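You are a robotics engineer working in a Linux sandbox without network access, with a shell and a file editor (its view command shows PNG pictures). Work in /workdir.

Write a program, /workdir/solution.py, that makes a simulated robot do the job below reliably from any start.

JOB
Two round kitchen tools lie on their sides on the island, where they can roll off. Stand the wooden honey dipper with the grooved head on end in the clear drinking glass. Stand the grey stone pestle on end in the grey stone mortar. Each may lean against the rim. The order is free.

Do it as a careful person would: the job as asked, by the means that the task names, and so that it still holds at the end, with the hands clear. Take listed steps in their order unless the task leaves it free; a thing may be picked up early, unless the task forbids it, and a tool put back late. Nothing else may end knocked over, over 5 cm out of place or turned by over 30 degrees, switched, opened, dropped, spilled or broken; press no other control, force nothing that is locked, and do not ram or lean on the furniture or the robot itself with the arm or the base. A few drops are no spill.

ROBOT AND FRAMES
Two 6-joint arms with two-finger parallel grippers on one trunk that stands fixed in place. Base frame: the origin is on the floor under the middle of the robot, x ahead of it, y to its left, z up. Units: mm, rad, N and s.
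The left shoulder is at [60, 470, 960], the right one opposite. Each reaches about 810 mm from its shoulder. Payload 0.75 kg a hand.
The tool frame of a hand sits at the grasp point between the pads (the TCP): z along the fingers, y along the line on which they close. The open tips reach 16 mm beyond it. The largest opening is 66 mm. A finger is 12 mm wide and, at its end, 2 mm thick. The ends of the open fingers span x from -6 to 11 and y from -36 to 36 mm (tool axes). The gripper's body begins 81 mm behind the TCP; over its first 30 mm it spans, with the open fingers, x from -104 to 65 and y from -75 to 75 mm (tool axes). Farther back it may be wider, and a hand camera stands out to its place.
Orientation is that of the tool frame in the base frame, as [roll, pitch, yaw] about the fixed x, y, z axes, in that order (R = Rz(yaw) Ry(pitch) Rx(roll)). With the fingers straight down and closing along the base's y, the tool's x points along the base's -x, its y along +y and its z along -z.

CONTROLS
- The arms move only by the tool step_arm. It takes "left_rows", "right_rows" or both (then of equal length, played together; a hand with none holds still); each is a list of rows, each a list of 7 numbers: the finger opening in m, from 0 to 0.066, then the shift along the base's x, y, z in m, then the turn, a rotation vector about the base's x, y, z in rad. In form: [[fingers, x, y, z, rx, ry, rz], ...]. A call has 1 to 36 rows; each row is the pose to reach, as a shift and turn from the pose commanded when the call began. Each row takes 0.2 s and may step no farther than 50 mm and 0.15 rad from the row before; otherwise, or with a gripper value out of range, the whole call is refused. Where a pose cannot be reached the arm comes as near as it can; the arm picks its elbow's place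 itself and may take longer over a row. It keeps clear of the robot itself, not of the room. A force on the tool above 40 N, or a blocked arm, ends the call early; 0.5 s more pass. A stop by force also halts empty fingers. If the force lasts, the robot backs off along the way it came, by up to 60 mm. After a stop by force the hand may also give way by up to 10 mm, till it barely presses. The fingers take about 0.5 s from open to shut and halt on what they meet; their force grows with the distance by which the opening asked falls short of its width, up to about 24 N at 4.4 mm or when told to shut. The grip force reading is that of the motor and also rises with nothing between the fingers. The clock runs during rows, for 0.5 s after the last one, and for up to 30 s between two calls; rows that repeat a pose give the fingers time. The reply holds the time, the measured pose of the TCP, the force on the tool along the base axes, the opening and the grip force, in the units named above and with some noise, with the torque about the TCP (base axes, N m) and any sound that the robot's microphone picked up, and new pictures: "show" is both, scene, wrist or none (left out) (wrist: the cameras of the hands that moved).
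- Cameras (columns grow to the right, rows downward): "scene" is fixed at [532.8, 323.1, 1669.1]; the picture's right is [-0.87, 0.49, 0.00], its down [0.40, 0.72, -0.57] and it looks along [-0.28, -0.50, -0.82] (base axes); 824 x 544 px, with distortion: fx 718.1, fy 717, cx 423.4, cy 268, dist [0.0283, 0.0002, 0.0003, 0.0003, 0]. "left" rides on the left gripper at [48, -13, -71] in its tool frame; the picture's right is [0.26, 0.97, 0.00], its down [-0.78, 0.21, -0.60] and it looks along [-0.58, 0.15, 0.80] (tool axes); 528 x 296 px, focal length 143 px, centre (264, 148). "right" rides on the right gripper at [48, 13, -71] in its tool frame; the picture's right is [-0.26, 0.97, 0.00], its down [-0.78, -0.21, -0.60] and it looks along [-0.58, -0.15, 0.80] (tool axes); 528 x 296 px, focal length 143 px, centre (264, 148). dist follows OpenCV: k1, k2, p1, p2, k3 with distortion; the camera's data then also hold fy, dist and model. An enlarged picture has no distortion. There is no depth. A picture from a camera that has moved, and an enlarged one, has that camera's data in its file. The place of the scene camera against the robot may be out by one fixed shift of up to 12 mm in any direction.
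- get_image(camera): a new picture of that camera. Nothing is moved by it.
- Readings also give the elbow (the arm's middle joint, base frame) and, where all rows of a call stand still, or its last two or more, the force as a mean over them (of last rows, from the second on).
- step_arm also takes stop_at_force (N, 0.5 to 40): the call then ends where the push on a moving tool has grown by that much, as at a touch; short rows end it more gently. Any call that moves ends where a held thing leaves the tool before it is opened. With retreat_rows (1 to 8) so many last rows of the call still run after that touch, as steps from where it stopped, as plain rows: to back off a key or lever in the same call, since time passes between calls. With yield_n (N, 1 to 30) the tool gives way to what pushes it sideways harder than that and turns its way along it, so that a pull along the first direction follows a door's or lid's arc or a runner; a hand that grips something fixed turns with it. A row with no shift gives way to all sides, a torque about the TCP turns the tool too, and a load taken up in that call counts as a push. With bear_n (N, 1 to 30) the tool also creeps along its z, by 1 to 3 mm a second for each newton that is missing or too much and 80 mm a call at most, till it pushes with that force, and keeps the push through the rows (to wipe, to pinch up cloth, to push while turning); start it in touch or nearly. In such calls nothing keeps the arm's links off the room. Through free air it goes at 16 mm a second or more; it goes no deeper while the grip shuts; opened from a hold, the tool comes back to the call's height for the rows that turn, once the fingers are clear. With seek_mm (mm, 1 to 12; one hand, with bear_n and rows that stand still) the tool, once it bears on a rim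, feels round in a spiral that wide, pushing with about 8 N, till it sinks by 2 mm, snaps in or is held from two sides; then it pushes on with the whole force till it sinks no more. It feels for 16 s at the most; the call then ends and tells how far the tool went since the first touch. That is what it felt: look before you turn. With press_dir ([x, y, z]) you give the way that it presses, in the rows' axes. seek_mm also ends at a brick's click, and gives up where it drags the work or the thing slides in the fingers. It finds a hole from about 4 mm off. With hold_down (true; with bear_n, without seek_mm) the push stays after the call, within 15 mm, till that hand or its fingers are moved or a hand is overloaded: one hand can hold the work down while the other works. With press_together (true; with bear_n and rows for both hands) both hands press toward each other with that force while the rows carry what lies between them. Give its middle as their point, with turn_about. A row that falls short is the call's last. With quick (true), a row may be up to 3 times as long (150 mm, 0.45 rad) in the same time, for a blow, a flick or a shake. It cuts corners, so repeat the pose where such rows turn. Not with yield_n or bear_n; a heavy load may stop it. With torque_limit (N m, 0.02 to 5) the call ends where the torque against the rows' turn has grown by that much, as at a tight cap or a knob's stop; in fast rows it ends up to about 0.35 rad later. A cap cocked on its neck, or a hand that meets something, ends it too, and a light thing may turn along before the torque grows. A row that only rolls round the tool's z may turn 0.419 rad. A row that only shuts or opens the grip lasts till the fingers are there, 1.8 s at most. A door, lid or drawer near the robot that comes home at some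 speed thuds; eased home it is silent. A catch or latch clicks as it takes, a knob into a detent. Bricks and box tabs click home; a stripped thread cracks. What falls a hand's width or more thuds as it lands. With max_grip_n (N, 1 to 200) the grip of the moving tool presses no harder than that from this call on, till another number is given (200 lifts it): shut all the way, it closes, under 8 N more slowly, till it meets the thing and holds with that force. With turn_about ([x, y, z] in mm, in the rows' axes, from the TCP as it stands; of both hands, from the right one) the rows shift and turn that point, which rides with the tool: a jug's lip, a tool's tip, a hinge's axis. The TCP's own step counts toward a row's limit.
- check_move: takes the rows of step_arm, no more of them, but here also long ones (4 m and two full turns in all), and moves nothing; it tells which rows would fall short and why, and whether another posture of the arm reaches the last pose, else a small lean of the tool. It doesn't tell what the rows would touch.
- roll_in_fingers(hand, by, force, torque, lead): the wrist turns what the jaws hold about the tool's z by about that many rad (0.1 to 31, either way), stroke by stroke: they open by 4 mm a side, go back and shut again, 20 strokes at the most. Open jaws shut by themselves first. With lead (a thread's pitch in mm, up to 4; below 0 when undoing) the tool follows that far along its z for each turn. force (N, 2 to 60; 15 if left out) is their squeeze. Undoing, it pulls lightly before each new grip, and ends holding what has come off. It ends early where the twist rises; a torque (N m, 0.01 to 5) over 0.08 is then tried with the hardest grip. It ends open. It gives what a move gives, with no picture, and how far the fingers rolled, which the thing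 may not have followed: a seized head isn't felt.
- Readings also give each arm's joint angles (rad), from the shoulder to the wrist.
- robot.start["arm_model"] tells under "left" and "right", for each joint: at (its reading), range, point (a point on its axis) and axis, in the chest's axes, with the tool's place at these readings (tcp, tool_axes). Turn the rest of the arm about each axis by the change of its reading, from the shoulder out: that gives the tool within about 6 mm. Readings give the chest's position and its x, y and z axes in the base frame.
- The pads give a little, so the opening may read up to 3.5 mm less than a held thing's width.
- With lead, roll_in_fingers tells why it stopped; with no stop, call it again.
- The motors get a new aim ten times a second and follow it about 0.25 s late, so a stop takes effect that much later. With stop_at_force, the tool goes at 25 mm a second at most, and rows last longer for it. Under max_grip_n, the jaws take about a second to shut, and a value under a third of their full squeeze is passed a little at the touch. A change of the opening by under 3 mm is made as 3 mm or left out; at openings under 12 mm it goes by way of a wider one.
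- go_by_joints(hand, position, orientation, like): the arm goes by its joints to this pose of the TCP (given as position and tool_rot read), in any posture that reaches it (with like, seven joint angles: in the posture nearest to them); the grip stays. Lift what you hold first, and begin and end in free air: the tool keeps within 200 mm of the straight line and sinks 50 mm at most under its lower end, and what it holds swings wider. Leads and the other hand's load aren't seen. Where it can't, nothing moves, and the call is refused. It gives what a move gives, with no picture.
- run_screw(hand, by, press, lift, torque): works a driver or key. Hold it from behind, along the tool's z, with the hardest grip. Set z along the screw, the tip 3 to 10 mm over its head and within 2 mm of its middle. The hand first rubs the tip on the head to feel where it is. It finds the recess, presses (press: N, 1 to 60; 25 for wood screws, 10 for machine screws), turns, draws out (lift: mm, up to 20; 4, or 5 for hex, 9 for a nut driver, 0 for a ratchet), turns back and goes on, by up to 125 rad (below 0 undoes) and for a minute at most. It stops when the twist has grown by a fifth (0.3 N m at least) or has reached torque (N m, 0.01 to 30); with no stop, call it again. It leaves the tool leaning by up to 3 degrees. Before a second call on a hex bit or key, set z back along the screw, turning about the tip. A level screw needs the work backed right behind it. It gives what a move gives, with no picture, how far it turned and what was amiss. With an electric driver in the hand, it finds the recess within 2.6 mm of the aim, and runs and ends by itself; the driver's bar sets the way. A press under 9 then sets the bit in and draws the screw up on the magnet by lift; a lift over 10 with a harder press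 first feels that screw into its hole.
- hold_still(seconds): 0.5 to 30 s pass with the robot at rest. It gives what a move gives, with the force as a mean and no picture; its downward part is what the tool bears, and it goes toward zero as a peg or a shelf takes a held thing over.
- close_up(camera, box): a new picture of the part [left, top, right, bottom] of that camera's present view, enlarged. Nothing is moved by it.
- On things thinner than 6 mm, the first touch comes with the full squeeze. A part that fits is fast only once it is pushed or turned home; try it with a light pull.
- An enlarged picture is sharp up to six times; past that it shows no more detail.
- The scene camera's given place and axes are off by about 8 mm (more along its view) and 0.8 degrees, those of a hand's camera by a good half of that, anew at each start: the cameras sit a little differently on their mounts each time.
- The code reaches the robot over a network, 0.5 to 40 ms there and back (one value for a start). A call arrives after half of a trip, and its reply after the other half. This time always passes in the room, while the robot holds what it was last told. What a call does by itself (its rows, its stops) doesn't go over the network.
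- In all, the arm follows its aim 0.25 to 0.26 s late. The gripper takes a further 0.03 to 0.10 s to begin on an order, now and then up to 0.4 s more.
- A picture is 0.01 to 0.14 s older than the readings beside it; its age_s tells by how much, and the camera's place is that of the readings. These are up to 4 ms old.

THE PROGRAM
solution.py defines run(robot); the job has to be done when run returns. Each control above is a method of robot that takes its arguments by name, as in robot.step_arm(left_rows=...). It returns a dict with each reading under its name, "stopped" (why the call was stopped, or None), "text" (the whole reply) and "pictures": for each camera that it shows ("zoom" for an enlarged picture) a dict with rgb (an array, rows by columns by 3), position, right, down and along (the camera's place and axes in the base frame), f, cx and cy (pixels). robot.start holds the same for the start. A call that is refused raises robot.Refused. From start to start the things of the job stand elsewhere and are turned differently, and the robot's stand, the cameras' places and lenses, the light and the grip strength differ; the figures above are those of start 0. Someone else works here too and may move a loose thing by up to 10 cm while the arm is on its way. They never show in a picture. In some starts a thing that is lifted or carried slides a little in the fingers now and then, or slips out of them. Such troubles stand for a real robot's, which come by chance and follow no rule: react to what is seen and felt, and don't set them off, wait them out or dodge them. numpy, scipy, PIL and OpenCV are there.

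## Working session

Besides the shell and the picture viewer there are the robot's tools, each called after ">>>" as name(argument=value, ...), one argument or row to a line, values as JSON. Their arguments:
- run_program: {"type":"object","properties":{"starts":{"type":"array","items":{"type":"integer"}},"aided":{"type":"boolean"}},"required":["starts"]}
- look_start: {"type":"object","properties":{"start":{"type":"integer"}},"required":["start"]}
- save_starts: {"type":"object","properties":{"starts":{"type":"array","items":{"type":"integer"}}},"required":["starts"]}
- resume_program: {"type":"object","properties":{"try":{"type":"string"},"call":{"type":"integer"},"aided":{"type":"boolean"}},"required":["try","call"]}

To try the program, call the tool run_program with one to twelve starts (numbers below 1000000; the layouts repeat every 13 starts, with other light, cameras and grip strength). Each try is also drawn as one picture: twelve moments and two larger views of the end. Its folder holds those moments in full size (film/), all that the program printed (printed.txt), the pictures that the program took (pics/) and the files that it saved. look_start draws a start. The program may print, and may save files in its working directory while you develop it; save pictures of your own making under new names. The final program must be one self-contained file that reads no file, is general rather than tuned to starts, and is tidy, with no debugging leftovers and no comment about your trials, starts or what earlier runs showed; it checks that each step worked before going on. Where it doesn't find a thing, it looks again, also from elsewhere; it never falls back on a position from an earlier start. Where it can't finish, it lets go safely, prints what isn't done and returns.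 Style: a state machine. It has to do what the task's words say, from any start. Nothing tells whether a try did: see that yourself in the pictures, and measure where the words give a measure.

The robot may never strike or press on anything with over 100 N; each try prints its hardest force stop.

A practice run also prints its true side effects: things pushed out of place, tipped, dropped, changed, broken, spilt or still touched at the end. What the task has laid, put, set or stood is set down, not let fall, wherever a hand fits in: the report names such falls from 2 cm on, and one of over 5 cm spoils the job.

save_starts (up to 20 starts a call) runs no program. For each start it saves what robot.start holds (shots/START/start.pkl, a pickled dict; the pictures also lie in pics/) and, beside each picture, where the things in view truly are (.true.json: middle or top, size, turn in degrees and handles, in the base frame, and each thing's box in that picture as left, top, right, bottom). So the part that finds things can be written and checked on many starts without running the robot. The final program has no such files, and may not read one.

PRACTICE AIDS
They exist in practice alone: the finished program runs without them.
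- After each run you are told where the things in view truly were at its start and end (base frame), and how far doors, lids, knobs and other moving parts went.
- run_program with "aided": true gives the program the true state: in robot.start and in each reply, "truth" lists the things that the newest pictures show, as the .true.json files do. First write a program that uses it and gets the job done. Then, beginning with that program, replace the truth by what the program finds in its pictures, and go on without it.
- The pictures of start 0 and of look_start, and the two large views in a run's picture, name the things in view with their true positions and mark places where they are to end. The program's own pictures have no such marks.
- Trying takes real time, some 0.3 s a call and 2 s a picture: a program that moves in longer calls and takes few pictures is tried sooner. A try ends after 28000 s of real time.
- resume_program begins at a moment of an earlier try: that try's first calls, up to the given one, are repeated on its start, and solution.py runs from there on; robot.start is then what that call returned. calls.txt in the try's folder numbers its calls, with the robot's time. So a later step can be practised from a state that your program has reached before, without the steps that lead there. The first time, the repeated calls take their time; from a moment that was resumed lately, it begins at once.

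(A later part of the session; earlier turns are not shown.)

```bash
cd /workdir && sed -n 420,960p solution.py
```

```text
def fit_pot(view, pot, place, spread, hidden=None):
    """Refines the middle of a pot's rim.

    The glass's rim is a dark line; the mortar's shows against the island on its far side and
    against its own dark bowl all round."""
    middle = vec(place[0], place[1], TABLE + pot.height)
    scale, around = view.scale(middle), level(np.linspace(-np.pi, np.pi, 72, endpoint=False))
    if pot.clear:
        edges = [(Contrast(view, view.dark_lines(scale), middle).ridge, pot.radius - 1.2, around)]
    else:
        unmottled = cv2.morphologyEx(blur(view.light, 0.5 * scale), cv2.MORPH_OPEN, disc(9 * scale))
        far = level(bearing(middle - view.eye) + np.linspace(-1.85, 1.85, 72))
        edges = [(Contrast(view, ramp(unmottled, 0.9, 0.3), middle).against_ground, pot.radius, far),
                 (Contrast(view, ramp(view.light, 0.9, 0.1), middle).across, pot.bore, around[::2])]

    def quality(offsets, band):
        parts = []
        for measure, radius, normals in edges:
            points = (middle + flat(offsets))[:, None] + (radius + offsets[:, 2, None, None]) * normals
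            values = measure(points, normals, band)
            parts.append(values if hidden is None else np.where(hidden(points), np.nan, values))
        return np.hstack(parts)

    offsets, support = optimise(quality, (spread, spread, 1.0), (5.0, 2.0, 1.0), crowd=90)
    return middle + flat(offsets), support


def finger_outline(gap):
    """The corners of the finger on the tool's +y side, as a hand camera sees them."""
    return np.array([(27.4, 42.7, -78.3), (8.0, 3.2, 15.0), (8.0, 0.0, 15.0), (-0.9, 0.0, 15.0),
                     (-24.6, 6.3, -51.0)]) + [0, gap / 2, 0]


def fit_mount(view, pose, gap):
    """How far a hand camera sits off its given place (tool axes), by its fingers' edges."""
    points, normals = [], []
    for side in (-1, 1):
        corners = finger_outline(gap) * [1, side, 1]
        for i, steps in ((0, np.linspace(0.45, 0.98, 12)), (2, np.linspace(0.1, 0.9, 4)),
                         (3, np.linspace(0.02, 0.8, 14))):
            edge = corners[i] + steps[:, None] * (corners[i + 1] - corners[i])
            du, dv = unit(np.diff(view.project(pose.to_base(edge[[0, -1]])), axis=0)[0])
            points += list(edge)
            normals += [(-side * dv, side * du)] * len(steps)
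    points, normals, images = np.array(points), np.array(normals), {}

    def quality(offsets, band):
        if band not in images:
            images[band] = blur(np.log(view.light + 0.1), 0.5 + 0.4 * band)
        pixels = view.project(pose.to_base(points - offsets[:, None]))
        outer, inner = (lookup(images[band], pixels + normals * band * way) for way in (1, -1))
        return 0.7 * np.maximum(outer - inner, 0.3 * (inner - outer))

    shift, support = optimise(quality, (4.0, 4.0, 4.0), (5.0, 2.5, 1.2), crowd=60, rounds=14)
    return shift if support > SEEN else np.zeros(3)


def behind_fingers(view, pose, gap, sides=(-1, 1)):
    """A test for the points that these fingers cover in their own camera's picture."""
    mask = np.zeros(view.rgb.shape[:2], np.float32)
    for side in sides:
        rest = [(-50, gap / 2 + 10, -100), (-50, 200, -100), (15, 200, -60), (27, gap / 2 + 25, -38)]
        corners = np.vstack([finger_outline(gap)[1:], rest]) * [1, side, 1]
        cv2.fillPoly(mask, [view.project(pose.to_base(corners)).round().astype(np.int32)], 1.0)
    return lambda points: view.sample(blur(mask, 1.0), points) > 0.2


def behind_wall(eye, rim, pot):
    """A test for the points that a stone pot's wall covers."""
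    def hidden(points):
        share = (rim[2] - points[..., 2:]) / (eye[2] - points[..., 2:])
        radii = [size(flat(points + (eye - points) * share * k - rim)) for k in (0.0, 0.5, 1.0)]
        return (share[..., 0] > 0) & (np.min(radii, 0) < pot.radius + 3) & (np.max(radii, 0) > pot.bore)
    return hidden


def fit_held(view, rod, pose, gap, held):
    """Refines a gripped rod, in tool axes, from the hand's own picture.

    That it has slid along itself is believed only where its whole outline shows."""
    s, up = held.gripped_at, UP @ pose.rot
    droop = 0.0 if rod.wooden else wrap(np.arctan2(up[0], up[2]) - np.arctan2(held.axis[0], held.axis[2]))

    def place(slide, sink, pivot, aside, twist):
        axis = apply(about(2, twist) @ about(1, pivot + droop / 2), held.axis)
        gripped = np.minimum(s + slide, rod.length - 6)[..., None]
        return Line(held.at(s) + vec(0, aside, sink) - axis * gripped, axis)

    def hidden(points):
        return covered(points) & ((points - pose.at) @ pose.rot[:, 0] < 12)

    covered = behind_fingers(view, pose, gap, [np.sign((view.eye - pose.at) @ pose.rot[:, 1])])
    sink, pivot = (2.0, 0.02) if rod.wooden else (4.0, 0.15 + abs(droop) / 3)
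    for slide in (16.0, 1.0):
        line, support = fit_rod(view, rod, lambda *offsets: pose.carrying(place(*offsets)),
                                (slide, sink, pivot, 1.0, 0.02), hidden, 3.0)
        if support > WHOLE:
            break
    return pose.own(line), support


def fit_hanging(view, rod, pose, held, hidden):
    """Refines a gripped rod, in tool axes, from afar; it may have swung between the pads."""
    s = held.gripped_at

    def place(dx, dy, pivot, sway):
        axis = apply(pose.rot, unit(apply(about(1, pivot), held.axis) + vec(0, sway, 0)))
        return Line(pose.to_base(held.at(s)) + vec(dx, dy, 0) - axis * s, axis)

    line, support = fit_rod(view, rod, place, (8.0, 8.0, 0.12 if rod.wooden else 0.5, 0.04), hidden)
    return pose.own(line), support


def fit_standing(view, rod, rim):
    """Fits a rod that stands head down in its pot."""
    pot, (s, radius) = rod.pot, rod.head
    head = rim + UP * (pot.floor - pot.height + s)

    def place(dx, dy, dz, lean_x, lean_y):
        offset = vec(dx, dy, 0)
        offset = offset * np.minimum(1, (pot.bore - radius) / (size(offset)[..., None] + 0.1))
        axis = unit(vec(np.clip(lean_x, -1.3, 1.3), np.clip(lean_y, -1.3, 1.3), 1))
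        return Line(head + offset + vec(0, 0, dz) - axis * s, axis)

    return fit_rod(view, rod, place, (12.0, 12.0, 1.5, 0.4, 0.4),
                   None if pot.clear else behind_wall(view.eye, rim, pot))


def island_edge(view):
    """The x at which the island's top begins: there the brightness steps all along its length."""
    light = view.sample(blur(view.light, 0.7), vec(MAP_X[:120, None], MAP_Y, TABLE))
    steps = np.ma.masked_invalid(np.minimum(abs(light[4:] - light[:-4]), 0.15)).mean(axis=1)
    return MAP_X[steps.argmax() + 2]


def clutter_gaps(view, known):
    """A map of distances to tall things, apart from the known ones (rows of x, y, top, radius)."""
    odd = np.maximum(ramp(view.colourful, 0.07, 0.12), ramp(view.light, 0.3, 0.2))
    odd = cv2.morphologyEx(odd, cv2.MORPH_CLOSE, disc(17))
    tall = np.min([view.sample(odd, vec(MAP_X[:, None], MAP_Y, TABLE + height), outside=2.0)
                   for height in (25.0, 50.0, 75.0)], axis=0)
    tall = (tall > 0.5) & (MAP_X[:, None] > np.where(tall > 1.5, 660, 480))
    for x, y, _, radius in known:
        tall &= np.hypot(MAP_X[:, None] - x, MAP_Y - y) > radius + 35
    tall = cv2.morphologyEx(tall.astype(np.uint8), cv2.MORPH_OPEN, disc(7))
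    return cv2.distanceTransform(1 - tall, cv2.DIST_L2, 5).clip(0, 500) * MAP_STEP - 28


def peaks(score, count):
    """The map places of the highest separate peaks, with their cells."""
    score = np.where((MAP_X == MAP_X.clip(*WORKED_X))[:, None], score, -1.0).astype(np.float32)
    found = []
    for _ in range(count):
        i, j = np.unravel_index(score.argmax(), score.shape)
        found.append((MAP_X[i], MAP_Y[j], (i, j)))
        cv2.circle(score, (int(j), int(i)), int(60 / MAP_STEP), -1.0, -1)
    return found


def match(image, mask):
    return cv2.filter2D(image, -1, (mask / mask.sum()).astype(np.float32))


def template_grid():
    steps = np.arange(-100, 101, MAP_STEP)
    return np.meshgrid(steps, steps, indexing="ij")


def stone_map(view, height):
    light = view.from_above(view.light, height)
    white = blur(cv2.dilate(blur(light, 2.0), np.ones((61, 61))), 15.0)
    shade = light / (white + 0.05)
    return (ramp(shade, 0.9, 0.55) * ramp(view.from_above(view.colourful, height), 0.2, 0.1),
            ramp(shade, 0.55, 0.8) * ramp(light, 0.4, 0.6))


def guess_rods(view, rod, count=3):
    """Likely places of a lying rod anywhere in the picture, best first."""
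    height = rod.head[1] * 0.8
    marble = stone_map(view, height)[1]
    feature = view.from_above(view.signs_of(rod, view.usual_scale), height)
    gx, gy = template_grid()
    yaws = np.linspace(-np.pi, np.pi, 48, endpoint=False)
    scores = []
    for yaw in yaws:
        s = rod.length / 2 - gx * np.cos(yaw) - gy * np.sin(yaw)
        core = np.clip(s, rod.profile[0][0], rod.profile[-1][0])
        side = gy * np.cos(yaw) - gx * np.sin(yaw)
        gap = np.hypot(s - core, side) - rod.radius(core)
        border = abs(gap - (10 if rod.wooden else 16)) < 6
        halves = np.minimum(match(feature, (gap < 0) & (s < 50)), match(feature, (gap < 0) & (s > 50)))
        flanks = np.maximum(match(feature, border & (side > 0)), match(feature, border & (side < 0)))
        scores.append(halves - 0.35 * flanks - 0.5 * match(feature, border) + 0.3 * match(marble, border))
    best = np.argmax(scores, axis=0)
    return [lying(rod, x, y, yaws[best[cell]]) for x, y, cell in peaks(np.max(scores, axis=0), count)]


def guess_pots(view, pot, count=3):
    """Likely places of a pot anywhere in the picture, best first."""
    stone, marble = stone_map(view, pot.height)
    gap = np.hypot(*template_grid()) - pot.radius
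    if pot.clear:
        lines = view.from_above(view.dark_lines(view.usual_scale), pot.height)
        score = (match(lines, abs(gap + 1) < 1.6) - 0.7 * match(lines, abs(abs(gap) - 9) < 4)
                 + 0.3 * match(marble, gap < -5))
    else:
        light = view.from_above(view.light, pot.height)
        rough = ramp(blur(abs(light - blur(light, 2.0)), 2.0) / (blur(light, 2.0) + 0.1), 0.01, 0.06)
        score = match(stone * rough, gap < 0) - 0.6 * match(stone * rough, abs(gap - 12) < 8)
    return [vec(x, y, TABLE + pot.height) for x, y, _ in peaks(score, count)]


# ---------------------------------------------------------------- reach and room

SHOULDER = {"left": vec(60, 470, 960), "right": vec(60, -470, 960)}
UPPER_ARM, FOREARM, HAND, ELBOW_OFFSET = 305.9, 300.0, 199.7, 0.1974
JOINT_LOW = np.array([-3.054, -1.815, 0.035, -3.054, 0.1, -3.054])
JOINT_HIGH = np.array([3.054, 1.221, 3.106, 3.054, 2.199, 3.054])
FLANGE = about(1, np.pi / 2)
FINGERS_DOWN = about(0, np.pi)
HOVER, LOW, SKIM, OVER_RIM = 105.0, 35.0, 22.0, 42.0
CLUTTER_TOP = TABLE + 105.0


def forward(hand, q):
    """The tool's pose and the elbow's place at joint angles q."""
    swivel = about(2, q[..., 0])
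    elbow = SHOULDER[hand] + (swivel @ about(1, q[..., 1] + ELBOW_OFFSET))[..., 2] * UPPER_ARM
    forearm = swivel @ about(1, q[..., 1] + q[..., 2] - np.pi / 2)
    rot = forearm @ about(0, q[..., 3]) @ about(1, q[..., 4]) @ about(0, q[..., 5]) @ FLANGE
    return Pose(elbow + forearm[..., 0] * FOREARM + rot[..., 2] * HAND, rot), elbow


def inverse(hand, pose):
    """The joint angles for a pose, and its slack to the arm's limits (below 0: out of reach)."""
    wrist = pose.at - pose.rot[..., 2] * HAND - SHOULDER[hand]
    span, rise = size(wrist), np.arctan2(wrist[..., 2], size(flat(wrist)))
    upper, lower = (np.arccos(np.clip((a * a + span * span - b * b) / (2 * a * span), -1, 1))
                    for a, b in ((UPPER_ARM, FOREARM), (FOREARM, UPPER_ARM)))
    forearm = about(2, bearing(wrist)) @ about(1, lower - rise)
    m = np.swapaxes(forearm, -1, -2) @ pose.rot @ FLANGE.T
    q = vec(bearing(wrist), np.pi / 2 - rise - upper - ELBOW_OFFSET, upper + lower + ELBOW_OFFSET,
            np.arctan2(m[..., 1, 0], -m[..., 2, 0]), np.arccos(np.clip(m[..., 0, 0], -1, 1)),
            np.arctan2(m[..., 0, 1], m[..., 0, 2]))
    to_limits = 2 * np.minimum(q - JOINT_LOW, JOINT_HIGH - q).min(axis=-1)
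    return q, np.minimum(to_limits, (UPPER_ARM + FOREARM - span) / 100)


def slack(hand, *poses):
    return np.min([inverse(hand, pose)[1] for pose in poses], axis=0)


def strain(hand, *poses):
    """A cost that grows as the poses near the arm's limits, and is endless beyond them."""
    spare = slack(hand, *poses)
    return np.where(spare > 0.05, 250 * (0.45 - spare).clip(0) ** 2, np.inf)


def hand_balls(gap):
    """Rows of x, y, z, radius that fill the hand, in tool axes."""
    finger = [(-1, 1, 14, 2), (8, 1, 14, 2), (-3, 4, 0, 5), (9, 4, 0, 5), (-8, 7, -18, 7),
              (13, 7, -18, 7), (-12, 12, -38, 11), (16, 12, -38, 11), (-16, 15, -58, 14), (16, 15, -58, 14)]
    fingers = [(x, side * (gap / 2 + y), z, r) for side in (-1, 1) for x, y, z, r in finger]
    rail = [(x, y, -96, 15) for x in (-16, 16) for y in np.linspace(-62, 62, 7)]
    cameras = [(57, -15, -81, 14), (57, 15, -81, 14), (38, 0, -88, 15)]
    cameras += [(x, y, z, 18) for x, z in ((-72, -122), (-101, -120), (-100, -137)) for y in (-8, 8)]
    return np.array(fingers + rail + cameras + [(0, 0, z, 38) for z in (-135, -170, -200)], float)


def screened(points, eye, hand, pose, gap):
    """Which points the hand at this pose, or its forearm, hides from the eye."""
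    balls = hand_balls(gap)
    elbow = forward(hand, inverse(hand, pose)[0])[1][..., None, :]
    centres = pose.to_base(balls[:, :3])
    forearm = elbow + np.linspace(0, 0.85, 6)[:, None] * (centres[..., -1:, :] - elbow)
    centres = np.concatenate([centres, forearm], axis=-2) - eye
    radii = np.concatenate([balls[:, 3] + 3, np.full(6, 42.0)])
    along = unit(points - eye) @ np.swapaxes(centres, -1, -2)
    aside = (centres ** 2).sum(axis=-1)[..., None, :] - along ** 2
    return ((aside < radii ** 2) & (along < size(points - eye)[..., None] + 5)).any(axis=-1)


@dataclass
class Room:
    """The island: upright posts (x, y, top, radius), a map of gaps to clutter, its near edge's x."""
    posts: np.ndarray
    clutter: np.ndarray
    edge: float

    def clearance(self, poses, balls, table_above=0.0):
        """The least gap of the balls to anything; those up to table_above in size may touch the top."""
        points, radii = poses.to_base(balls[:, :3]), balls[:, 3]
        x, y, z = np.moveaxis(points, -1, 0)
        i, j = (np.clip((v - grid[0]) / MAP_STEP, 0, len(grid) - 1).astype(int)
                for v, grid in ((x, MAP_X), (y, MAP_Y)))
        sides = [(self.clutter[i, j], CLUTTER_TOP)]
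        sides += [(np.hypot(x - px, y - py) - radius, top) for px, py, top, radius in self.posts]
        gaps = np.where(radii > table_above, z - TABLE, np.inf)
        for aside, top in sides:
            gaps = np.minimum(gaps, np.where((aside > 0) & (z > top), np.hypot(aside, z - top),
                                             np.maximum(aside, z - top)))
        return (gaps - radii).min(axis=-1)


# ---------------------------------------------------------------- planning

@dataclass
class Stand:
    """How a held rod is stood up: the hand's pose while the rod hangs over the pot."""
    merit: float
    over: Pose
    lean: float


@dataclass(frozen=True)
class Grip:
    """How a hand takes a lying rod.

    side: +1 with the head toward the tool's x, else -1. s: the distance from the head's tip.
    tilt: of the fingers toward the head; roll: about the rod; skew: about the vertical.
    draw: how far the hovering hand stays back toward its shoulder.
    stands: whether the rod can be stood in its pot from this grip."""
    hand: str
    side: int
    s: float
    tilt: float
    gap: float = WIDEST
    roll: float = 0.0
    skew: float = 0.0
    draw: float = 0.0
    stands: bool = True

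    def pose(self, rod, line):
        """The hand's pose round the rod, with the fingertips on the island."""
        yaw = bearing(-line.axis) + self.skew + (0.0 if self.side > 0 else np.pi)
        rot = about(2, yaw) @ FINGERS_DOWN @ about(0, self.roll) @ about(1, self.side * self.tilt)
        tips = vec(np.array([-5, 5])[:, None], np.array([-1, 1]) * (rod.radius(self.s) + 1), 16)
        lowest = (rot[..., 2, :] @ tips.reshape(4, 3).T).min(axis=-1)
        depth = (line.at(self.s)[2] + lowest - TABLE) / rot[..., 2, 2]
        return Pose(line.at(self.s) - apply(rot, PAD + vec(0, 0, depth)), rot)

    def early(self, rod):
        """How much higher than shut the open fingers meet the island."""
        return abs(self.roll) * (self.gap / 2 - rod.radius(self.s))

    def hover(self, pose):
        return pose.shifted(UP * HOVER + unit(flat(SHOULDER[self.hand] - pose.at))
                            * np.asarray(self.draw)[..., None])

    def rate(self, rod, line, room):
        """The merit of this grip, or minus infinity where it can't be made."""
        pose = self.pose(rod, line)
        low, hover = pose.shifted(UP * LOW), self.hover(pose)
        way = [pose, low, Pose((low.at + hover.at) / 2, pose.rot)]
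        free = np.min([room.clearance(p, hand_balls(self.gap), 8.0) for p in way], axis=0)
        tips = pose.to_base(vec(0, np.array([-0.5, 0.5]) * self.gap, 16))
        dangling = ((tips[..., 0] < room.edge + 10) & (tips[..., 2] < tips[..., ::-1, 2] + 3)).any(axis=-1)
        merit = (np.minimum(free, 24) - strain(self.hand, pose, low, hover) - 0.03 * self.draw - 20 * dangling
                 - (25 if rod.wooden else 15) * np.abs(self.roll) - 30 * np.abs(self.skew)
                 - 0.15 * (WIDEST - self.gap))
        return np.where(free > 1, merit, -np.inf)


def held_line(pose, line):
    """A rod in tool axes, once the fingers have shut on it and squared it."""
    own = pose.own(line)
    return Line(own.tip * [1, 0, 1], unit(own.axis * [1, 0, 1]))


def seated(rod, held, rot, rim):
    """The pose of a hand, turned by rot, whose rod has its head on the bottom and its handle on the rim.

    A stone rod that is held more upright than it rests is swung between the pads by the pot's wall. So
    it is let go lying against the rim: a fall onto the rim would kick its head across the bottom."""
    pot, axis, hinge = rod.pot, apply(rot, held.axis), rot[..., 1]
    if not rod.wooden:
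        steepest = unit(UP - hinge[..., 2:] * hinge)
        aside = np.cross(hinge, steepest)
        swing = np.arccos(np.minimum(np.minimum(np.cos(RESTING_LEAN), axis[..., 2:]) / steepest[..., 2:], 1))
        axis = np.cos(swing) * steepest + np.copysign(np.sin(swing), dot(axis, aside)) * aside
    upright = axis[..., 2:]
    depth = rod.resting_depth(upright)
    handle = (depth * np.sqrt(1 - upright ** 2) + rod.radius(85)) / upright
    play = 0.7 * (pot.bore - rod.head[1])
    head = rim - UP * depth + unit(flat(axis) + [1e-6, 0, 0]) * np.clip(pot.bore - handle, -play, play)
    return Pose(head + axis * (held.gripped_at - rod.head[0]) - apply(rot, held.at(held.gripped_at)), rot)


def plan_stand(hand, rod, held, rim, room, eye, near=None):
    """The best way to stand the held rod in the pot with that rim, or None.

    Where the hand is over the pot already, near is its pose."""
    veers = (0, -45, 45, -90, 90, 180) if rod.wooden else (0, -45, 45, 180)
    turn, veer, lean = np.array(list(product(np.radians(np.arange(-75, 76, 15)),
                                             np.radians(veers), rod.leans))).T
    heading = bearing(rim - SHOULDER[hand]) + turn
    axis = np.cos(lean)[:, None] * UP + np.sin(lean)[:, None] * level(heading + veer)
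    rot = frame(axis, level(heading)) @ frame(held.axis, UP).T
    leant = seated(rod, held, rot, rim)
    down = Pose(rim - UP * rod.resting_depth(axis[:, 2:]) - apply(rot, held.at(rod.head[0])), rot)
    over = down.shifted(UP * (rod.pot.height - rod.pot.floor + OVER_RIM))
    balls = hand_balls(2 * rod.radius(110) + 16)
    free = np.min([room.clearance(pose, balls) for pose in (down, leant)], axis=0)
    shown = 1 - screened(over.to_base(held.at(np.linspace(5, 85, 6))), eye, hand, over, 20).mean(axis=-1)
    merit = (np.minimum(free, 24) - strain(hand, over, leant, leant.shifted(withdrawal(leant))) + 14 * shown
             - 2 * np.abs(turn) - 5 * np.abs(np.sin(veer)) - 1.5 * np.abs(veer) - 60 * (lean - rod.leans[0]))
    if near is not None:
        merit -= 25 * size(turn_between(near.rot, rot))
    merit = np.where((free > 1) & (slack(hand, over) > 0.15), merit, -np.inf)
    k = merit.argmax()
    return Stand(merit[k], over[k], lean[k]) if np.isfinite(merit[k]) else None


def withdrawal(pose):
    """The shift that takes the open fingers off a standing rod."""
    return UP * 15 - pose.rot[..., 2] * 65


def plan_grip(rod, line, rim, room, eye, like=None):
    """The best grip on the lying rod, or None.

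    Awkward grips are tried only where no easy one is found. One from which the rod can't be stood
    in its pot comes last: it serves to lay the rod elsewhere. With like, the grip keeps that one's
    hand and side."""
    ways = list(product(SHOULDER, (1, -1))) if like is None else [(like.hand, like.side)]
    easy = rod.grips[:2], rod.gaps[:2], (-0.3, -0.15, 0.0, 0.17, 0.34, 0.5), 0.15, 0.12
    anywhere = rod.grips + (rod.head[0], rod.length / 2, rod.length - 14)
    awkward = anywhere, rod.gaps[1:], np.linspace(-0.75, 0.75, 11), 0.22, 0.28
    best, best_rank = None, (False, -np.inf)
    for places, gaps, tilts, roll_step, skew_step in (easy, awkward):
        roll, skew, draw = np.array(list(product(roll_step * np.array([0, -1, 1, -2, 2, -3, 3]),
                                                 (0, -skew_step, skew_step), (0, 35, 70)))).T
        for (hand, side), s, tilt in product(ways, places, tilts):
            plain, thicker = Grip(hand, side, s, tilt), 2 * max(rod.radius(s) - rod.radius(120), 0)
            choices = [replace(plain, gap=min(gap + thicker, WIDEST), roll=roll, skew=skew, draw=draw)
                       for gap in gaps]
            merits = np.array([choice.rate(rod, line, room) for choice in choices])
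            if not np.isfinite(merits.max()):
                continue
            held = held_line(plain.pose(rod, line), line)
            stand = plan_stand(hand, rod, held, rim, room, eye) if s in rod.grips else None
            if stand is None:
                rank = False, merits.max() + 6 * side - 0.3 * abs(s - rod.length / 2) - 10 * abs(tilt)
            else:
                overhang = abs(s - rod.grips[0]) * (0.25 if rod.wooden else 1.2)
                rank = True, merits.max() + stand.merit + 6 * side - overhang - 4 * abs(tilt - 0.25)
            if rank > best_rank:
                g, k = np.unravel_index(merits.argmax(), merits.shape)
                best = replace(choices[g], roll=roll[k], skew=skew[k], draw=draw[k], stands=rank[0])
                best_rank = rank
        if best_rank[0]:
            break
    return best


def plan_lift(hand, rod, pose, held, room):
    """Where to skim a gripped rod to, clear of the island's edge and of all else, and where to lift it to."""
    steps = range(-160, 161, 20)
    dx, dy, draw = np.array(list(product(steps, steps, (0, 35, 70)))).T
    aside, rots = vec(dx, dy, 0), np.broadcast_to(pose.rot, (len(draw), 3, 3))
    low = Pose(pose.at + aside + UP * SKIM, rots)
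    top = low.shifted(UP * (HOVER - SKIM) + unit(flat(SHOULDER[hand] - low.at)) * draw[:, None])
    way = [low.shifted(-aside * share) for share in (0.8, 0.6, 0.4, 0.2, 0.0)]
    way += [Pose((low.at + top.at) / 2, rots), top]
    beneath = [Pose(flat(p.at) + UP * pose.at[2], rots) for p in way]
    rod_free = np.array([room.clearance(p, rod.balls(held), np.inf) for p in beneath])
    hand_free = np.array([room.clearance(p, hand_balls(30), np.inf) for p in way])
    inside = np.min([rod.middle(p.carrying(held))[:, 0] for p in (low, top)], axis=0) - room.edge
    k = np.argmax(0.4 * np.minimum(rod_free[-3:].min(axis=0), 70) + 0.6 * np.minimum(inside, 140)
                  - (20 - np.minimum(rod_free, hand_free)).clip(0).sum(axis=0) - 0.2 * (inside - 140).clip(0)
                  + 400 * np.minimum(slack(hand, low, top), 0.15) - 0.1 * (size(aside) + draw))
    return low[k], top[k]


def plan_lookout(place, room):
    """The hand, and its pose, from which to look at a place on the island; None if out of reach."""
    spin, lean, back = np.array(list(product(np.radians(np.arange(0, 360, 45)),
                                             (0.0, 0.2, 0.4, 0.6, 0.8), (130, 170, 210)))).T
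    best, best_merit = None, -np.inf
    for hand, shoulder in SHOULDER.items():
        rot = about(2, bearing(place - shoulder)) @ about(1, -lean) @ about(2, spin) @ FINGERS_DOWN
        poses = Pose(place - apply(rot, vec(15, 0, back)), rot)
        free = room.clearance(poses, hand_balls(WIDEST))
        merit = np.where(free > 25, -strain(hand, poses) - 20 * lean - 0.1 * abs(back - 170), -np.inf)
        if merit.max() > best_merit:
            best, best_merit = (hand, poses[merit.argmax()]), merit.max()
    return best


def plan_swing(hand, start, end, room, load=None):
    """A long way between two poses, arched over what stands about; a load stays over the island."""
    t = np.linspace(0, 1, 401)[:, None]
    arch = np.sqrt(np.sin(np.pi * t).clip(0))
    q = (1 - t) * inverse(hand, start)[0] + t * inverse(hand, end)[0]
    ways = [(900 * lift, forward(hand, q - arch * [0, lift, 0, 0, 0, 0])[0])
            for lift in (0.0, 0.06, 0.12, 0.2, 0.3, 0.45)]
    balls, rots = hand_balls(WIDEST), ways[0][1].rot
    if load is not None:
        balls, centre = np.vstack([hand_balls(30), load]), load[:, :3].mean(axis=0)
        straight = (1 - t) * start.to_base(centre) + t * end.to_base(centre) - apply(rots, centre)
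        ways += [(2 * lift + inward, Pose(straight + arch * [inward, 0, lift], rots))
                 for lift, inward in product((0, 30, 60, 100), (0, 30))]

    def cost(way):
        effort, poses = way[0], way[1][::10]
        joints, spare = inverse(hand, poses)
        effort += np.sum((40 - room.clearance(poses, balls)).clip(0) ** 2 + (30 - 100 * spare).clip(0) ** 2)
        if load is not None:
            drooped = Pose(poses.at, np.broadcast_to(np.eye(3), poses.rot.shape))
            head = np.array([[0, 0, -size(load[0, :3]), load[0, 3]]])
            effort += np.sum((20 - room.clearance(drooped, head, np.inf)).clip(0) ** 2)
            inside = (poses.at + apply(poses.rot, centre))[:, 0] - room.edge
            effort += 0.05 * np.sum((110 - inside).clip(0) ** 2)
        cramped = spare.min() < min(spare[0], spare[-1], 0.05) - 0.01
        jumps = abs(np.diff(joints, axis=0)).max() > 0.5
        return effort + 1e6 * (cramped or jumps)

    return min(ways, key=cost)[1]


# ---------------------------------------------------------------- the robot

DEAD_BAND = np.array([0.005, 0.034, 0.008, 0.0, 0.0, 0.0])


class Setback(Exception):
    """A step did not work; the message says how."""


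class Arm:
    """One arm with its fingers and its camera."""

    def __init__(self, robot, hand):
        self.robot, self.hand, self.readings = robot, hand, robot.start
        self.gap, self.sides = self.opening, np.zeros(6)
        self.mount = fit_mount(View(robot.start["pictures"][hand]), self.pose, self.gap)
        self.parked = Pose(vec(280, 450 * np.sign(SHOULDER[hand][1]), 1170), about(2, np.pi) @ FINGERS_DOWN)

    @property
```

```bash
cd /workdir && sed -n 960,1536p solution.py | head -c 29500
```

```text
    @property
    def pose(self):
        return Pose(np.array(self.readings[self.hand + "_position"], float),
                    Rotation.from_euler("xyz", self.readings[self.hand + "_tool_rot"]).as_matrix())

    @property
    def opening(self):
        return float(self.readings[self.hand + "_opening"])

    def look(self, shift=0.0):
        """A new picture; shift is how far the hand is known to be from where it is read."""
        picture = self.robot.get_image(camera=self.hand)["pictures"][self.hand]
        return View(picture, self.pose.rot @ self.mount + shift)

    def past_friction(self, poses):
        """The poses to ask for: a joint that turns back has to be taken across its dead band."""
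        last = inverse(self.hand, self.pose)[0]
        begun, extra, asked = self.sides.copy(), np.zeros(6), []
        for pose in poses:
            q = inverse(self.hand, pose)[0]
            moved = abs(q - last) > 0.003
            self.sides, last = np.where(moved, np.sign(q - last), self.sides), np.where(moved, q, last)
            extra += np.clip((self.sides - begun) * DEAD_BAND / 2 - extra, -0.02, 0.02)
            plain, past = forward(self.hand, q)[0], forward(self.hand, q + extra)[0]
            asked.append(Pose(pose.at + past.at - plain.at, past.rot @ plain.rot.T @ pose.rot))
        return asked

    def follow(self, poses):
        self.play(self.past_friction(poses + poses[-1:]))

    def play(self, poses):
        """Asks for the poses, a row each."""
        origin, rows = self.pose, []
        for k, pose in enumerate(poses):
            turn = turn_between(origin.rot, pose.rot)
            rows.append([float(v) for v in (self.gap / 1000, *(pose.at - origin.at) / 1000, *turn)])
            if len(rows) == 36 or size(turn) > 2.8 or k == len(poses) - 1:
                self.readings = self.robot.step_arm(**{self.hand + "_rows": rows})
                if self.readings["stopped"]:
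                    self.sides = np.zeros(6)
                    raise Setback(self.readings["stopped"])
                origin, rows = pose, []

    def move(self, goal, step=15.0):
        """Goes along a straight line."""
        start = self.pose
        shift, turn = goal.at - start.at, turn_between(start.rot, goal.rot)
        count = int(max(size(shift) / step, size(turn) / 0.08)) + 1
        self.follow([Pose(start.at + shift * t, turned(turn * t) @ start.rot)
                     for t in np.arange(1, count + 1) / count])

    def descend(self, goal, step):
        """Goes along a straight line that has to be free."""
        self.move(goal, step)
        if self.pose.at[2] > goal.at[2] + 17:
            raise Setback("something holds the hand up")

    def bring(self, point, target, step=15.0):
        """Shifts a point (tool axes) across and down to a target, making up for the soft joints."""
        for _ in range(3):
            short = np.minimum(target - self.pose.to_base(point), [np.inf, np.inf, 0.0])
            if size(short * [1, 1, 0.5]) < 3:
                break
            self.descend(self.pose.shifted(short), step)

    def swing(self, goal, room, load=None):
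        """Goes a longer way; load is the balls of what it carries, in tool axes."""
        way = plan_swing(self.hand, self.pose, goal, room, load)
        turns = size(turn_between(way.rot[:-1], way.rot[1:]))
        progress = np.cumsum(np.maximum(size(np.diff(way.at, axis=0)) / 32, turns / 0.115))
        count = int(progress[-1] * (1.55 if load is None else 1.9)) + 3
        t = np.arange(1, count + 1) / count
        eased = (t - np.sin(2 * np.pi * t) / (4 * np.pi)) * progress[-1]
        self.follow([way[k + 1] for k in np.searchsorted(progress, eased - 1e-9)])

    def fingers(self, gap, rows=1):
        self.gap = float(np.clip(gap, 0, WIDEST))
        self.play([self.pose] * (rows + 1))

    def sink(self, lowest):
        """Sinks in short steps to a height, or till the hand stays put. Returns its lag at the end."""
        lags, patience = [0.0], 3
        while patience and sum(lags) < 32 and self.pose.at[2] > lowest + 1.5:
            before = self.pose
            step = min(5.0, before.at[2] - lowest)
            self.move(before.shifted(-UP * step), step=3.0)
            lags.append(step - (before.at[2] - self.pose.at[2]))
            patience = 1 if lags[-1] < 0.72 * step else patience - 1
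        return sum(lags[-2:])

    def touch_down(self, lowest):
        """Sinks till the hand rests on something, and takes the push off again."""
        lag = self.sink(lowest)
        if lag > 3:
            self.play([self.pose.shifted(UP * lag)])

    def ease_up(self, by):
        """Raises a resting hand a little, feeling its way across the joints' dead band."""
        rest = self.pose
        for step in [7.0] + [2.5] * 9:
            self.play([self.pose.shifted(UP * step)])
            if self.pose.at[2] > rest.at[2] + by:
                break
        self.sides = np.sign(inverse(self.hand, rest.shifted(UP * 5))[0] - inverse(self.hand, rest)[0])

    def rise(self, height):
        """Goes up to a height, drawing back toward the shoulder as far as the reach needs."""
        pose = self.pose
        if pose.at[2] < height - 10:
            back = unit(flat(SHOULDER[self.hand] - pose.at))
            goals = [pose.shifted(UP * (height - pose.at[2]) + back * draw) for draw in (0, 30, 60, 90)]
            self.move(max(goals, key=lambda goal: min(slack(self.hand, goal), 0.05)))

    def park(self, room):
        if size(self.parked.at - self.pose.at) > 40:
            self.rise(TABLE + 125)
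            self.gap = WIDEST
            self.swing(self.parked, room)


class Scene:
    """The fixed camera; bias is how far it has been found to sit off its given place."""

    def __init__(self, robot):
        self.robot, self.bias = robot, np.zeros(3)

    @property
    def fixed(self):
        return View(self.robot.start["pictures"]["scene"], self.bias)

    def look(self):
        return View(self.robot.get_image(camera="scene")["pictures"]["scene"], self.bias)

    def zoom(self, point, radius=110.0):
        view = self.fixed
        half = radius * view.scale(point)
        middle = np.clip(view.project(point), half, view.extent - half)
        box = [int(v) for v in (*(middle - half), *(middle + half))]
        return View(self.robot.close_up(camera="scene", box=box)["pictures"]["zoom"], self.bias)


# ---------------------------------------------------------------- the job

TRIES, MOST_FUMBLES = 12, 40
LOOKOUTS = [vec(x, y, TABLE) for y in (0, -200, 200, -400, 400) for x in (370, 510)]


def first_sure(fits):
    """The first of the (thing, support) pairs that is sure, else the best that is seen."""
    best = None, SEEN
    for fit in fits:
        if fit[1] > SURE:
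            return fit
        best = max(best, fit, key=lambda pair: pair[1])
    return best


class Job:
    """The state machine: each state is a method that returns the next one."""

    def __init__(self, robot):
        self.robot, self.scene = robot, Scene(robot)
        self.arms = {hand: Arm(robot, hand) for hand in SHOULDER}
        self.overview, self.edge = self.scene.fixed, 0.0
        self.clutter = np.full((len(MAP_X), len(MAP_Y)), 500.0)
        self.rims, self.lying, self.standing, self.glimpsed = {}, {}, {}, {}
        self.searched, self.taken, self.released = set(), set(), set()
        self.tries, self.trouble = Counter(), {}
        self.rod = self.grip = self.arm = self.spot = self.lifted = self.stand = None
        self.held = self.hanging = self.mismatch = None
        self.fumbles, self.felt = 0, 0.0

    def run(self):
        state = self.survey
        while state is not None and self.fumbles < MOST_FUMBLES:
            try:
                state = state()
            except (Setback, self.robot.Refused) as setback:
                print(f"{state.__name__}: {setback}")
                self.trouble[self.rod] = str(setback)
                self.fumbles += 1
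                state = self.recover
        self.report()

    def report(self):
        for rod in RODS:
            if rod in self.standing:
                print(f"The {rod.name} stands in the {rod.pot.name}.")
            else:
                print(f"NOT DONE: the {rod.name} is not seen standing in the {rod.pot.name}"
                      f" ({self.trouble.get(rod, 'not reached')}).")

    def room(self, without=None):
        posts = [(*rim, pot.radius) for pot, rim in self.rims.items()]
        for rod, line in {**self.lying, **self.standing}.items():
            if rod is not without:
                posts += [(x, y, z + r, r) for x, y, z, r in rod.balls(line)]
        return Room(np.array(posts), self.clutter, self.edge)

    def holding(self):
        return self.held is not None and self.arm.opening > self.rod.radius(120) * 0.8

    def correct_bias(self, by):
        """Shifts the scene camera, and with it all that was found in its pictures."""
        self.scene.bias, self.edge = self.scene.bias + by, self.edge + by[0]
        self.rims = {pot: rim + by for pot, rim in self.rims.items()}
        for lines in (self.lying, self.standing):
            lines.update({rod: line.shifted(by) for rod, line in lines.items()})

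    # ------------------------------------------------------------ finding things

    def find_pot(self, pot, view, closer, hidden=None):
        """The middle of the pot's rim, or None; closer(point) gives the picture to measure in."""
        def guesses():
            if pot in self.rims:
                yield self.rims[pot]
            yield from guess_pots(view, pot)

        needed, spread = SEEN if hidden is None else PARTLY_SEEN, pot.radius / 5.5
        fits = (fit_pot(closer(place), pot, place, spread, hidden) for place in filter(view.shows, guesses()))
        return next((rim for rim, support in fits if support > needed), None)

    def find_lying(self, rod, view, closer, hidden):
        def fits():
            for guess in guess_rods(view, rod):
                near = closer(rod.middle(guess))
                turned_round = lying(rod, *rod.middle(guess)[:2], bearing(guess.axis))
                line, support = max((fit_lying(near, rod, line, (10.0, 0.12, 1.0, 0.01), hidden)
                                     for line in (guess, turned_round)), key=lambda fit: fit[1])
                in_pot = any(size(flat(rod.middle(line) - rim)) < pot.bore for pot, rim in self.rims.items())
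                if not (in_pot or near.is_black(line.at(np.linspace(20, 130, 24)))):
                    yield line, support

        return first_sure(fits())

    def find_rod(self, rod, view):
        """Notes where the scene camera shows the rod: standing in its pot, or lying."""
        for places in (self.standing, self.lying, self.glimpsed):
            places.pop(rod, None)
        rim = self.rims.get(rod.pot)
        upright, support = None, 0.0
        if rod in self.taken and rim is not None:
            upright, support = fit_standing(self.scene.zoom(rim), rod, rim)
            support += 0.12 if rod in self.released else -0.2
        if support < 0.95:
            mortar = self.rims.get(MORTAR)
            line, rival = self.find_lying(rod, view, self.scene.zoom,
                                          None if mortar is None else behind_wall(view.eye, mortar, MORTAR))
            if rival > support:
                if line is not None:
                    (self.lying if rival > SURE else self.glimpsed)[rod] = line
                return
        self.standing[rod] = upright

    def look_for(self, things, arm):
        """Notes those of the things that this hand's camera shows clearly."""
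        view = arm.look()
        covered = behind_fingers(view, arm.pose, arm.opening)
        for thing in things:
            if isinstance(thing, Pot):
                rim = self.find_pot(thing, view, lambda _: view, covered)
                if rim is not None:
                    self.rims[thing] = rim
            else:
                line, support = self.find_lying(thing, view, lambda _: view, covered)
                if support > SURE:
                    self.lying[thing] = line
                    self.searched.add(thing)

    def missing(self):
        return ([pot for pot in (MORTAR, GLASS) if pot not in self.rims]
                + [rod for rod in RODS if rod not in self.lying and rod not in self.standing])

    def sight(self, spread, allowed):
        """Looks at the lying rod from the hand. Returns whether it lies where it was thought to."""
        rod, arm, view = self.rod, self.arm, self.arm.look()
        thought = self.lying[rod]
        line, support = fit_lying(view, rod, thought, (spread, 0.12, 4.0, 0.04),
                                  behind_fingers(view, arm.pose, arm.opening))
        if support < (SURE if self.tries[rod] <= TRIES // 2 else SEEN):
            raise Setback(f"the {rod.name} is not under the hand")
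        shift = flat(line.at(self.grip.s) - thought.at(self.grip.s))
        if size(shift) > allowed or line.axis @ thought.axis < np.cos(0.25):
            if rod not in self.searched:
                self.mismatch = rod, thought, shift
                return False
        elif rod not in self.searched:
            self.correct_bias(shift)
        self.lying[rod] = line
        return True

    def look_at_hold(self, needed=LIKELY):
        """Measures, with the hand's own camera, how the rod sits in the fingers."""
        rod, arm = self.rod, self.arm
        if not self.holding():
            raise Setback(f"the {rod.name} has left the fingers")
        held, support = fit_held(arm.look(), rod, arm.pose, arm.opening + 2, self.held)
        if support > needed:
            self.held = held

    def look_at_hanging(self):
        """Measures the held rod and its pot's rim in one scene picture. Returns the rod's place."""
        rod, arm, pot = self.rod, self.arm, self.rod.pot
        view, pose = self.scene.zoom(self.rims[pot] + UP * 40, 135.0), arm.pose

        def covered(points):
            return screened(points, view.eye, arm.hand, pose, arm.opening)

        rim, support = fit_pot(view, pot, self.rims[pot], 5.0, covered)
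        if support < SEEN:
            rim = self.find_pot(pot, self.scene.look(), self.scene.zoom, covered)
        if rim is not None:
            self.rims[pot] = rim
        walled = behind_wall(view.eye, self.rims[pot], pot)
        hidden = covered if pot.clear else lambda points: covered(points) | walled(points)
        self.hanging, support = fit_hanging(view, rod, pose, self.held, hidden)
        if support < SEEN or size(np.cross(PAD - self.hanging.tip, self.hanging.axis)) > 36:
            raise Setback(f"the {rod.name} is not seen in the fingers")
        return pose.carrying(self.hanging)

    def grip_for(self, rod, like=None):
        return plan_grip(rod, self.lying[rod], self.rims[rod.pot], self.room(rod), self.scene.fixed.eye, like)

    def bring_over(self, held, near=None):
        """Takes the held rod to hang over its pot. Returns whether there is room and reach for that."""
        rod, arm, room = self.rod, self.arm, self.room(self.rod)
        self.stand = plan_stand(arm.hand, rod, held, self.rims[rod.pot], room, self.scene.fixed.eye, near)
        if self.stand is not None:
            arm.swing(self.stand.over, room, rod.balls(held))
        return self.stand is not None

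    # ------------------------------------------------------------ states

    def survey(self):
        """With both arms aside, finds the pots and the rods in the scene picture."""
        for arm in self.arms.values():
            arm.park(self.room())
        view = self.overview = self.scene.look()
        for pot in (MORTAR, GLASS):
            rim = self.find_pot(pot, view, self.scene.zoom)
            self.rims.pop(pot, None)
            if rim is not None:
                self.rims[pot] = rim
        for rod in RODS:
            self.find_rod(rod, view)
        self.searched.clear()
        self.clutter, self.edge = clutter_gaps(view, self.room().posts), island_edge(view)
        if self.mismatch is not None:
            (rod, thought, shift), self.mismatch = self.mismatch, None
            if rod in self.lying and size(self.lying[rod].tip - thought.tip) < 6 and size(shift) < 70:
                self.correct_bias(shift)
        return self.search if self.missing() else self.choose

    def search(self):
        """Looks from the hands for what the scene camera doesn't show clearly."""
        places = [rod.middle(line) for rod, line in self.glimpsed.items()]
        if MORTAR in self.rims:
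            rim, eye = self.rims[MORTAR], self.scene.fixed.eye
            places.append(rim + (rim - eye) * MORTAR.height / (eye[2] - rim[2]))
        for place in places + LOOKOUTS:
            wanted = [thing for thing in self.missing() if self.tries[thing] < TRIES]
            lookout = plan_lookout(place, self.room()) if wanted else None
            if lookout is not None:
                arm = self.arms[lookout[0]]
                arm.swing(lookout[1], self.room())
                self.look_for(wanted, arm)
                arm.park(self.room())
        for thing in self.missing():
            self.tries[thing] += TRIES // 3
            self.trouble[thing] = "not found"
            if thing in self.glimpsed:
                self.lying[thing] = self.glimpsed[thing]
                self.searched.add(thing)
        self.clutter = clutter_gaps(self.overview, self.room().posts)
        return self.choose

    def choose(self):
        """Picks a rod that still lies, and a grip for it."""
        for rod in RODS:
            if rod in self.lying and rod.pot in self.rims and self.tries[rod] < TRIES:
                grip = self.grip_for(rod)
                if grip is not None:
                    self.rod, self.grip, self.arm = rod, grip, self.arms[grip.hand]
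                    self.tries[rod] += 1
                    return self.approach
                self.trouble[rod] = "no room or reach to take it"
        if any(self.tries[thing] < TRIES for thing in self.missing()):
            return self.survey
        return None

    def approach(self):
        """Hovers over the rod and makes sure that it is still there."""
        rod, arm, grip = self.rod, self.arm, self.grip
        arm.gap = grip.gap
        arm.swing(grip.hover(grip.pose(rod, self.lying[rod])), self.room())
        if not self.sight(18.0, 20.0):
            return self.survey
        grip = self.grip_for(rod, like=grip)
        if grip is None:
            return self.survey
        self.grip, arm.gap = grip, grip.gap
        return self.aim

    def aim(self):
        """Comes down close over the rod and looks once more."""
        self.arm.move(self.grip.pose(self.rod, self.lying[self.rod]).shifted(UP * LOW))
        return self.straddle if self.sight(8.0, 22.0) else self.survey

    def straddle(self):
        """Feels for the island's top with the open fingers, till the handle lies midway between them."""
        rod, arm, grip = self.rod, self.arm, self.grip
        arm.gap = grip.gap
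        for _ in range(3):
            line = self.lying[rod]
            pose = grip.pose(rod, line).shifted(UP * grip.early(rod))
            arm.move(pose.shifted(UP * 22))
            arm.bring(PAD, pose.to_base(PAD) + UP * 10)
            arm.touch_down(pose.at[2] - 18)
            self.felt = arm.pose.at[2] - pose.at[2]
            view = arm.look(UP * -self.felt)
            seen, support = fit_lying(view, rod, line, (4.0, 0.05, 1.0, 0.02),
                                      behind_fingers(view, arm.pose, arm.opening))
            arm.ease_up(1.8)
            across = unit(np.cross(UP, line.axis))
            off = (seen.at(grip.s) - line.at(grip.s)) @ across if support > SURE else 0.0
            if abs(off + (pose.at - arm.pose.at) @ across) < (4.0 if rod.wooden else 9.0):
                break
            self.lying[rod] = line.shifted(across * off)
        if self.felt > 17:
            raise Setback("the fingers don't get down to the island")
        return self.grasp

    def grasp(self):
        """Narrows the fingers just over the island's top, and shuts them on the handle."""
        rod, arm, grip, line = self.rod, self.arm, self.grip, self.lying[self.rod]
        level_shut, width = grip.pose(rod, line).at[2], 2 * rod.radius(grip.s)
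        arm.sink(level_shut + self.felt + grip.early(rod) + 1.5)
        arm.fingers(width + 7)
        if arm.opening > width + 11 and grip.gap > width + 12:
            arm.fingers(grip.gap)
            self.grip = replace(grip, gap=width + 12)
            return self.aim
        lowest = level_shut + self.felt + (-0.8 if rod.wooden else 3.0)
        arm.sink(lowest)
        if arm.pose.at[2] > lowest + 5:
            raise Setback(f"a finger rests on the {rod.name}")
        arm.fingers(0, rows=3)
        if not 0.5 * width < arm.opening < width + 7:
            raise Setback(f"the fingers missed the handle of the {rod.name}")
        self.held, self.fumbles = held_line(Pose(arm.pose.at - UP * self.felt, arm.pose.rot), line), 0
        self.taken.add(rod)
        self.released.discard(rod)
        return self.draw_out

    def draw_out(self):
        """Skims the rod over the island to where it has room, and wouldn't roll off if it fell."""
        arm = self.arm
        self.spot, self.lifted = plan_lift(arm.hand, self.rod, arm.pose, self.held, self.room(self.rod))
        arm.move(arm.pose.shifted(UP * 12), step=8.0)
        arm.move(self.spot, step=12.0)
        return self.lift if self.grip.stands else self.lay_down

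    def lift(self):
        """Lifts the rod and looks how it sits in the fingers."""
        self.arm.move(self.lifted, step=12.0)
        self.look_at_hold(SEEN)
        return self.carry

    def carry(self):
        """Turns the rod head down over its pot, if that can be done from this grip."""
        return self.line_up if self.bring_over(self.held) else self.lay_down

    def line_up(self):
        """Brings the head over the pot's middle, at the lean with which the rod is to go in."""
        rod, arm = self.rod, self.arm
        for _ in range(4):
            self.look_at_hold()
            line = self.look_at_hanging()
            aside = size(flat(line.at(rod.head[0]) - self.rims[rod.pot]))
            if aside < 20 and abs(line.lean - self.stand.lean) < 0.1:
                return self.lower
            if not self.bring_over(self.hanging, near=arm.pose):
                break
        raise Setback(f"the {rod.name} doesn't come to hang over the {rod.pot.name}")

    def lower(self):
        """Lowers the head through the rim and makes sure that it is inside."""
        rod, arm, pot = self.rod, self.arm, self.rod.pot
        head, above = self.hanging.at(rod.head[0]), self.rims[pot] + UP * rod.head[0]
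        arm.bring(head, above + UP * 22)
        for depth in (12.0, pot.height - pot.floor - 30):
            arm.descend(arm.pose.shifted(above - UP * depth - arm.pose.to_base(head)), step=8.0)
        self.look_at_hold()
        line = self.look_at_hanging()
        if size(flat(line.at(rod.head[0]) - self.rims[pot])) > pot.bore - 5 or line.lean > 0.8:
            raise Setback(f"the {rod.name} didn't go into the {pot.name}")
        return self.sound

    def sound(self):
        """Touches the pot's bottom: its height tells how far along the camera's view the rod truly is.

        A touch that comes early may be a sticking joint, so it is tried again."""
        rod, arm = self.rod, self.arm
        head = self.hanging.at(rod.head[0])
        bottom = self.rims[rod.pot][2] - rod.resting_depth(arm.pose.carrying(self.hanging).axis[2])
        lower = np.inf
        for _ in range(3):
            arm.touch_down(arm.pose.at[2] - arm.pose.to_base(head)[2] + bottom - 24)
            before, lower = lower, arm.pose.to_base(head)[2] - bottom
            if lower < 9 or before - lower < 2.5:
                break
        ray = arm.pose.to_base(head) - self.scene.fixed.eye
        if lower > 26:
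            raise Setback(f"the {rod.name} doesn't get down into the {rod.pot.name}")
        self.hanging = self.hanging.shifted(-ray * lower / ray[2] @ arm.pose.rot)
        arm.move(arm.pose.shifted(UP * 14), step=5.0)
        return self.set_down

    def set_down(self):
        """Moves the handle up to the rim and sets the head on the bottom, clear of the wall's slope."""
        rod, arm, rim = self.rod, self.arm, self.rims[self.rod.pot]
        goal = seated(rod, self.hanging, arm.pose.rot, rim)
        arm.bring(PAD, goal.to_base(PAD) + UP * 14, step=5.0)
        for _ in range(4):
            arm.touch_down(goal.at[2] - (8 if rod.wooden else 4))
            if arm.pose.at[2] < goal.at[2] + 4:
                break
            arm.move(arm.pose.shifted(unit(flat(rim - goal.to_base(PAD))) * 2))
        return self.release

    def release(self):
        """Eases the fingers open and draws them off the rod."""
        arm, width = self.arm, self.arm.opening
        self.standing[self.rod] = arm.pose.carrying(self.hanging)
        self.lying.pop(self.rod)
        self.released.add(self.rod)
        self.held = None
        arm.fingers(width + 5, rows=2)
        arm.fingers(width + 18)
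        arm.move(arm.pose.shifted(withdrawal(arm.pose)), step=10.0)
        arm.rise(TABLE + 200)
        return self.survey

    def recover(self):
        """After a setback: a rod that is still held is tried again or laid back; empty fingers open."""
        if self.holding() and self.fumbles < 6:
            return self.back_off
        self.held = None
        if self.arm is not None and self.arm.gap < self.grip.gap:
            self.arm.ease_up(2.0)
            self.arm.fingers(self.grip.gap)
        return self.survey

    def back_off(self):
        """Takes the held rod up, clear of the rims."""
        lowest = self.arm.pose.carrying(self.held).tip[2]
        self.arm.rise(self.arm.pose.at[2] + TABLE + self.rod.pot.height + 30 - lowest)
        return self.carry if self.fumbles < 3 else self.lay_down

    def lay_down(self):
        """Lays the rod on the spot that it was drawn out to; one that droops is tipped over its head."""
        rod, arm = self.rod, self.arm
        if size(arm.pose.at - self.spot.at) > 30:
            line = self.lifted.carrying(self.held)
            ahead = flat(line.axis - self.lying[rod].axis) * (self.held.gripped_at - rod.head[0])
            over = self.lifted.shifted(ahead + UP * max(TABLE + 15 - line.tip[2], 0))
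            arm.swing(over, self.room(rod), rod.balls(self.held))
            arm.move(self.spot, step=8.0)
        arm.touch_down(self.spot.at[2] - SKIM - 10)
        self.lying[rod], self.held = arm.pose.carrying(self.held), None
        arm.ease_up(1.0)
        arm.fingers(self.grip.gap)
        return self.survey


def run(robot):
    Job(robot).run()
```

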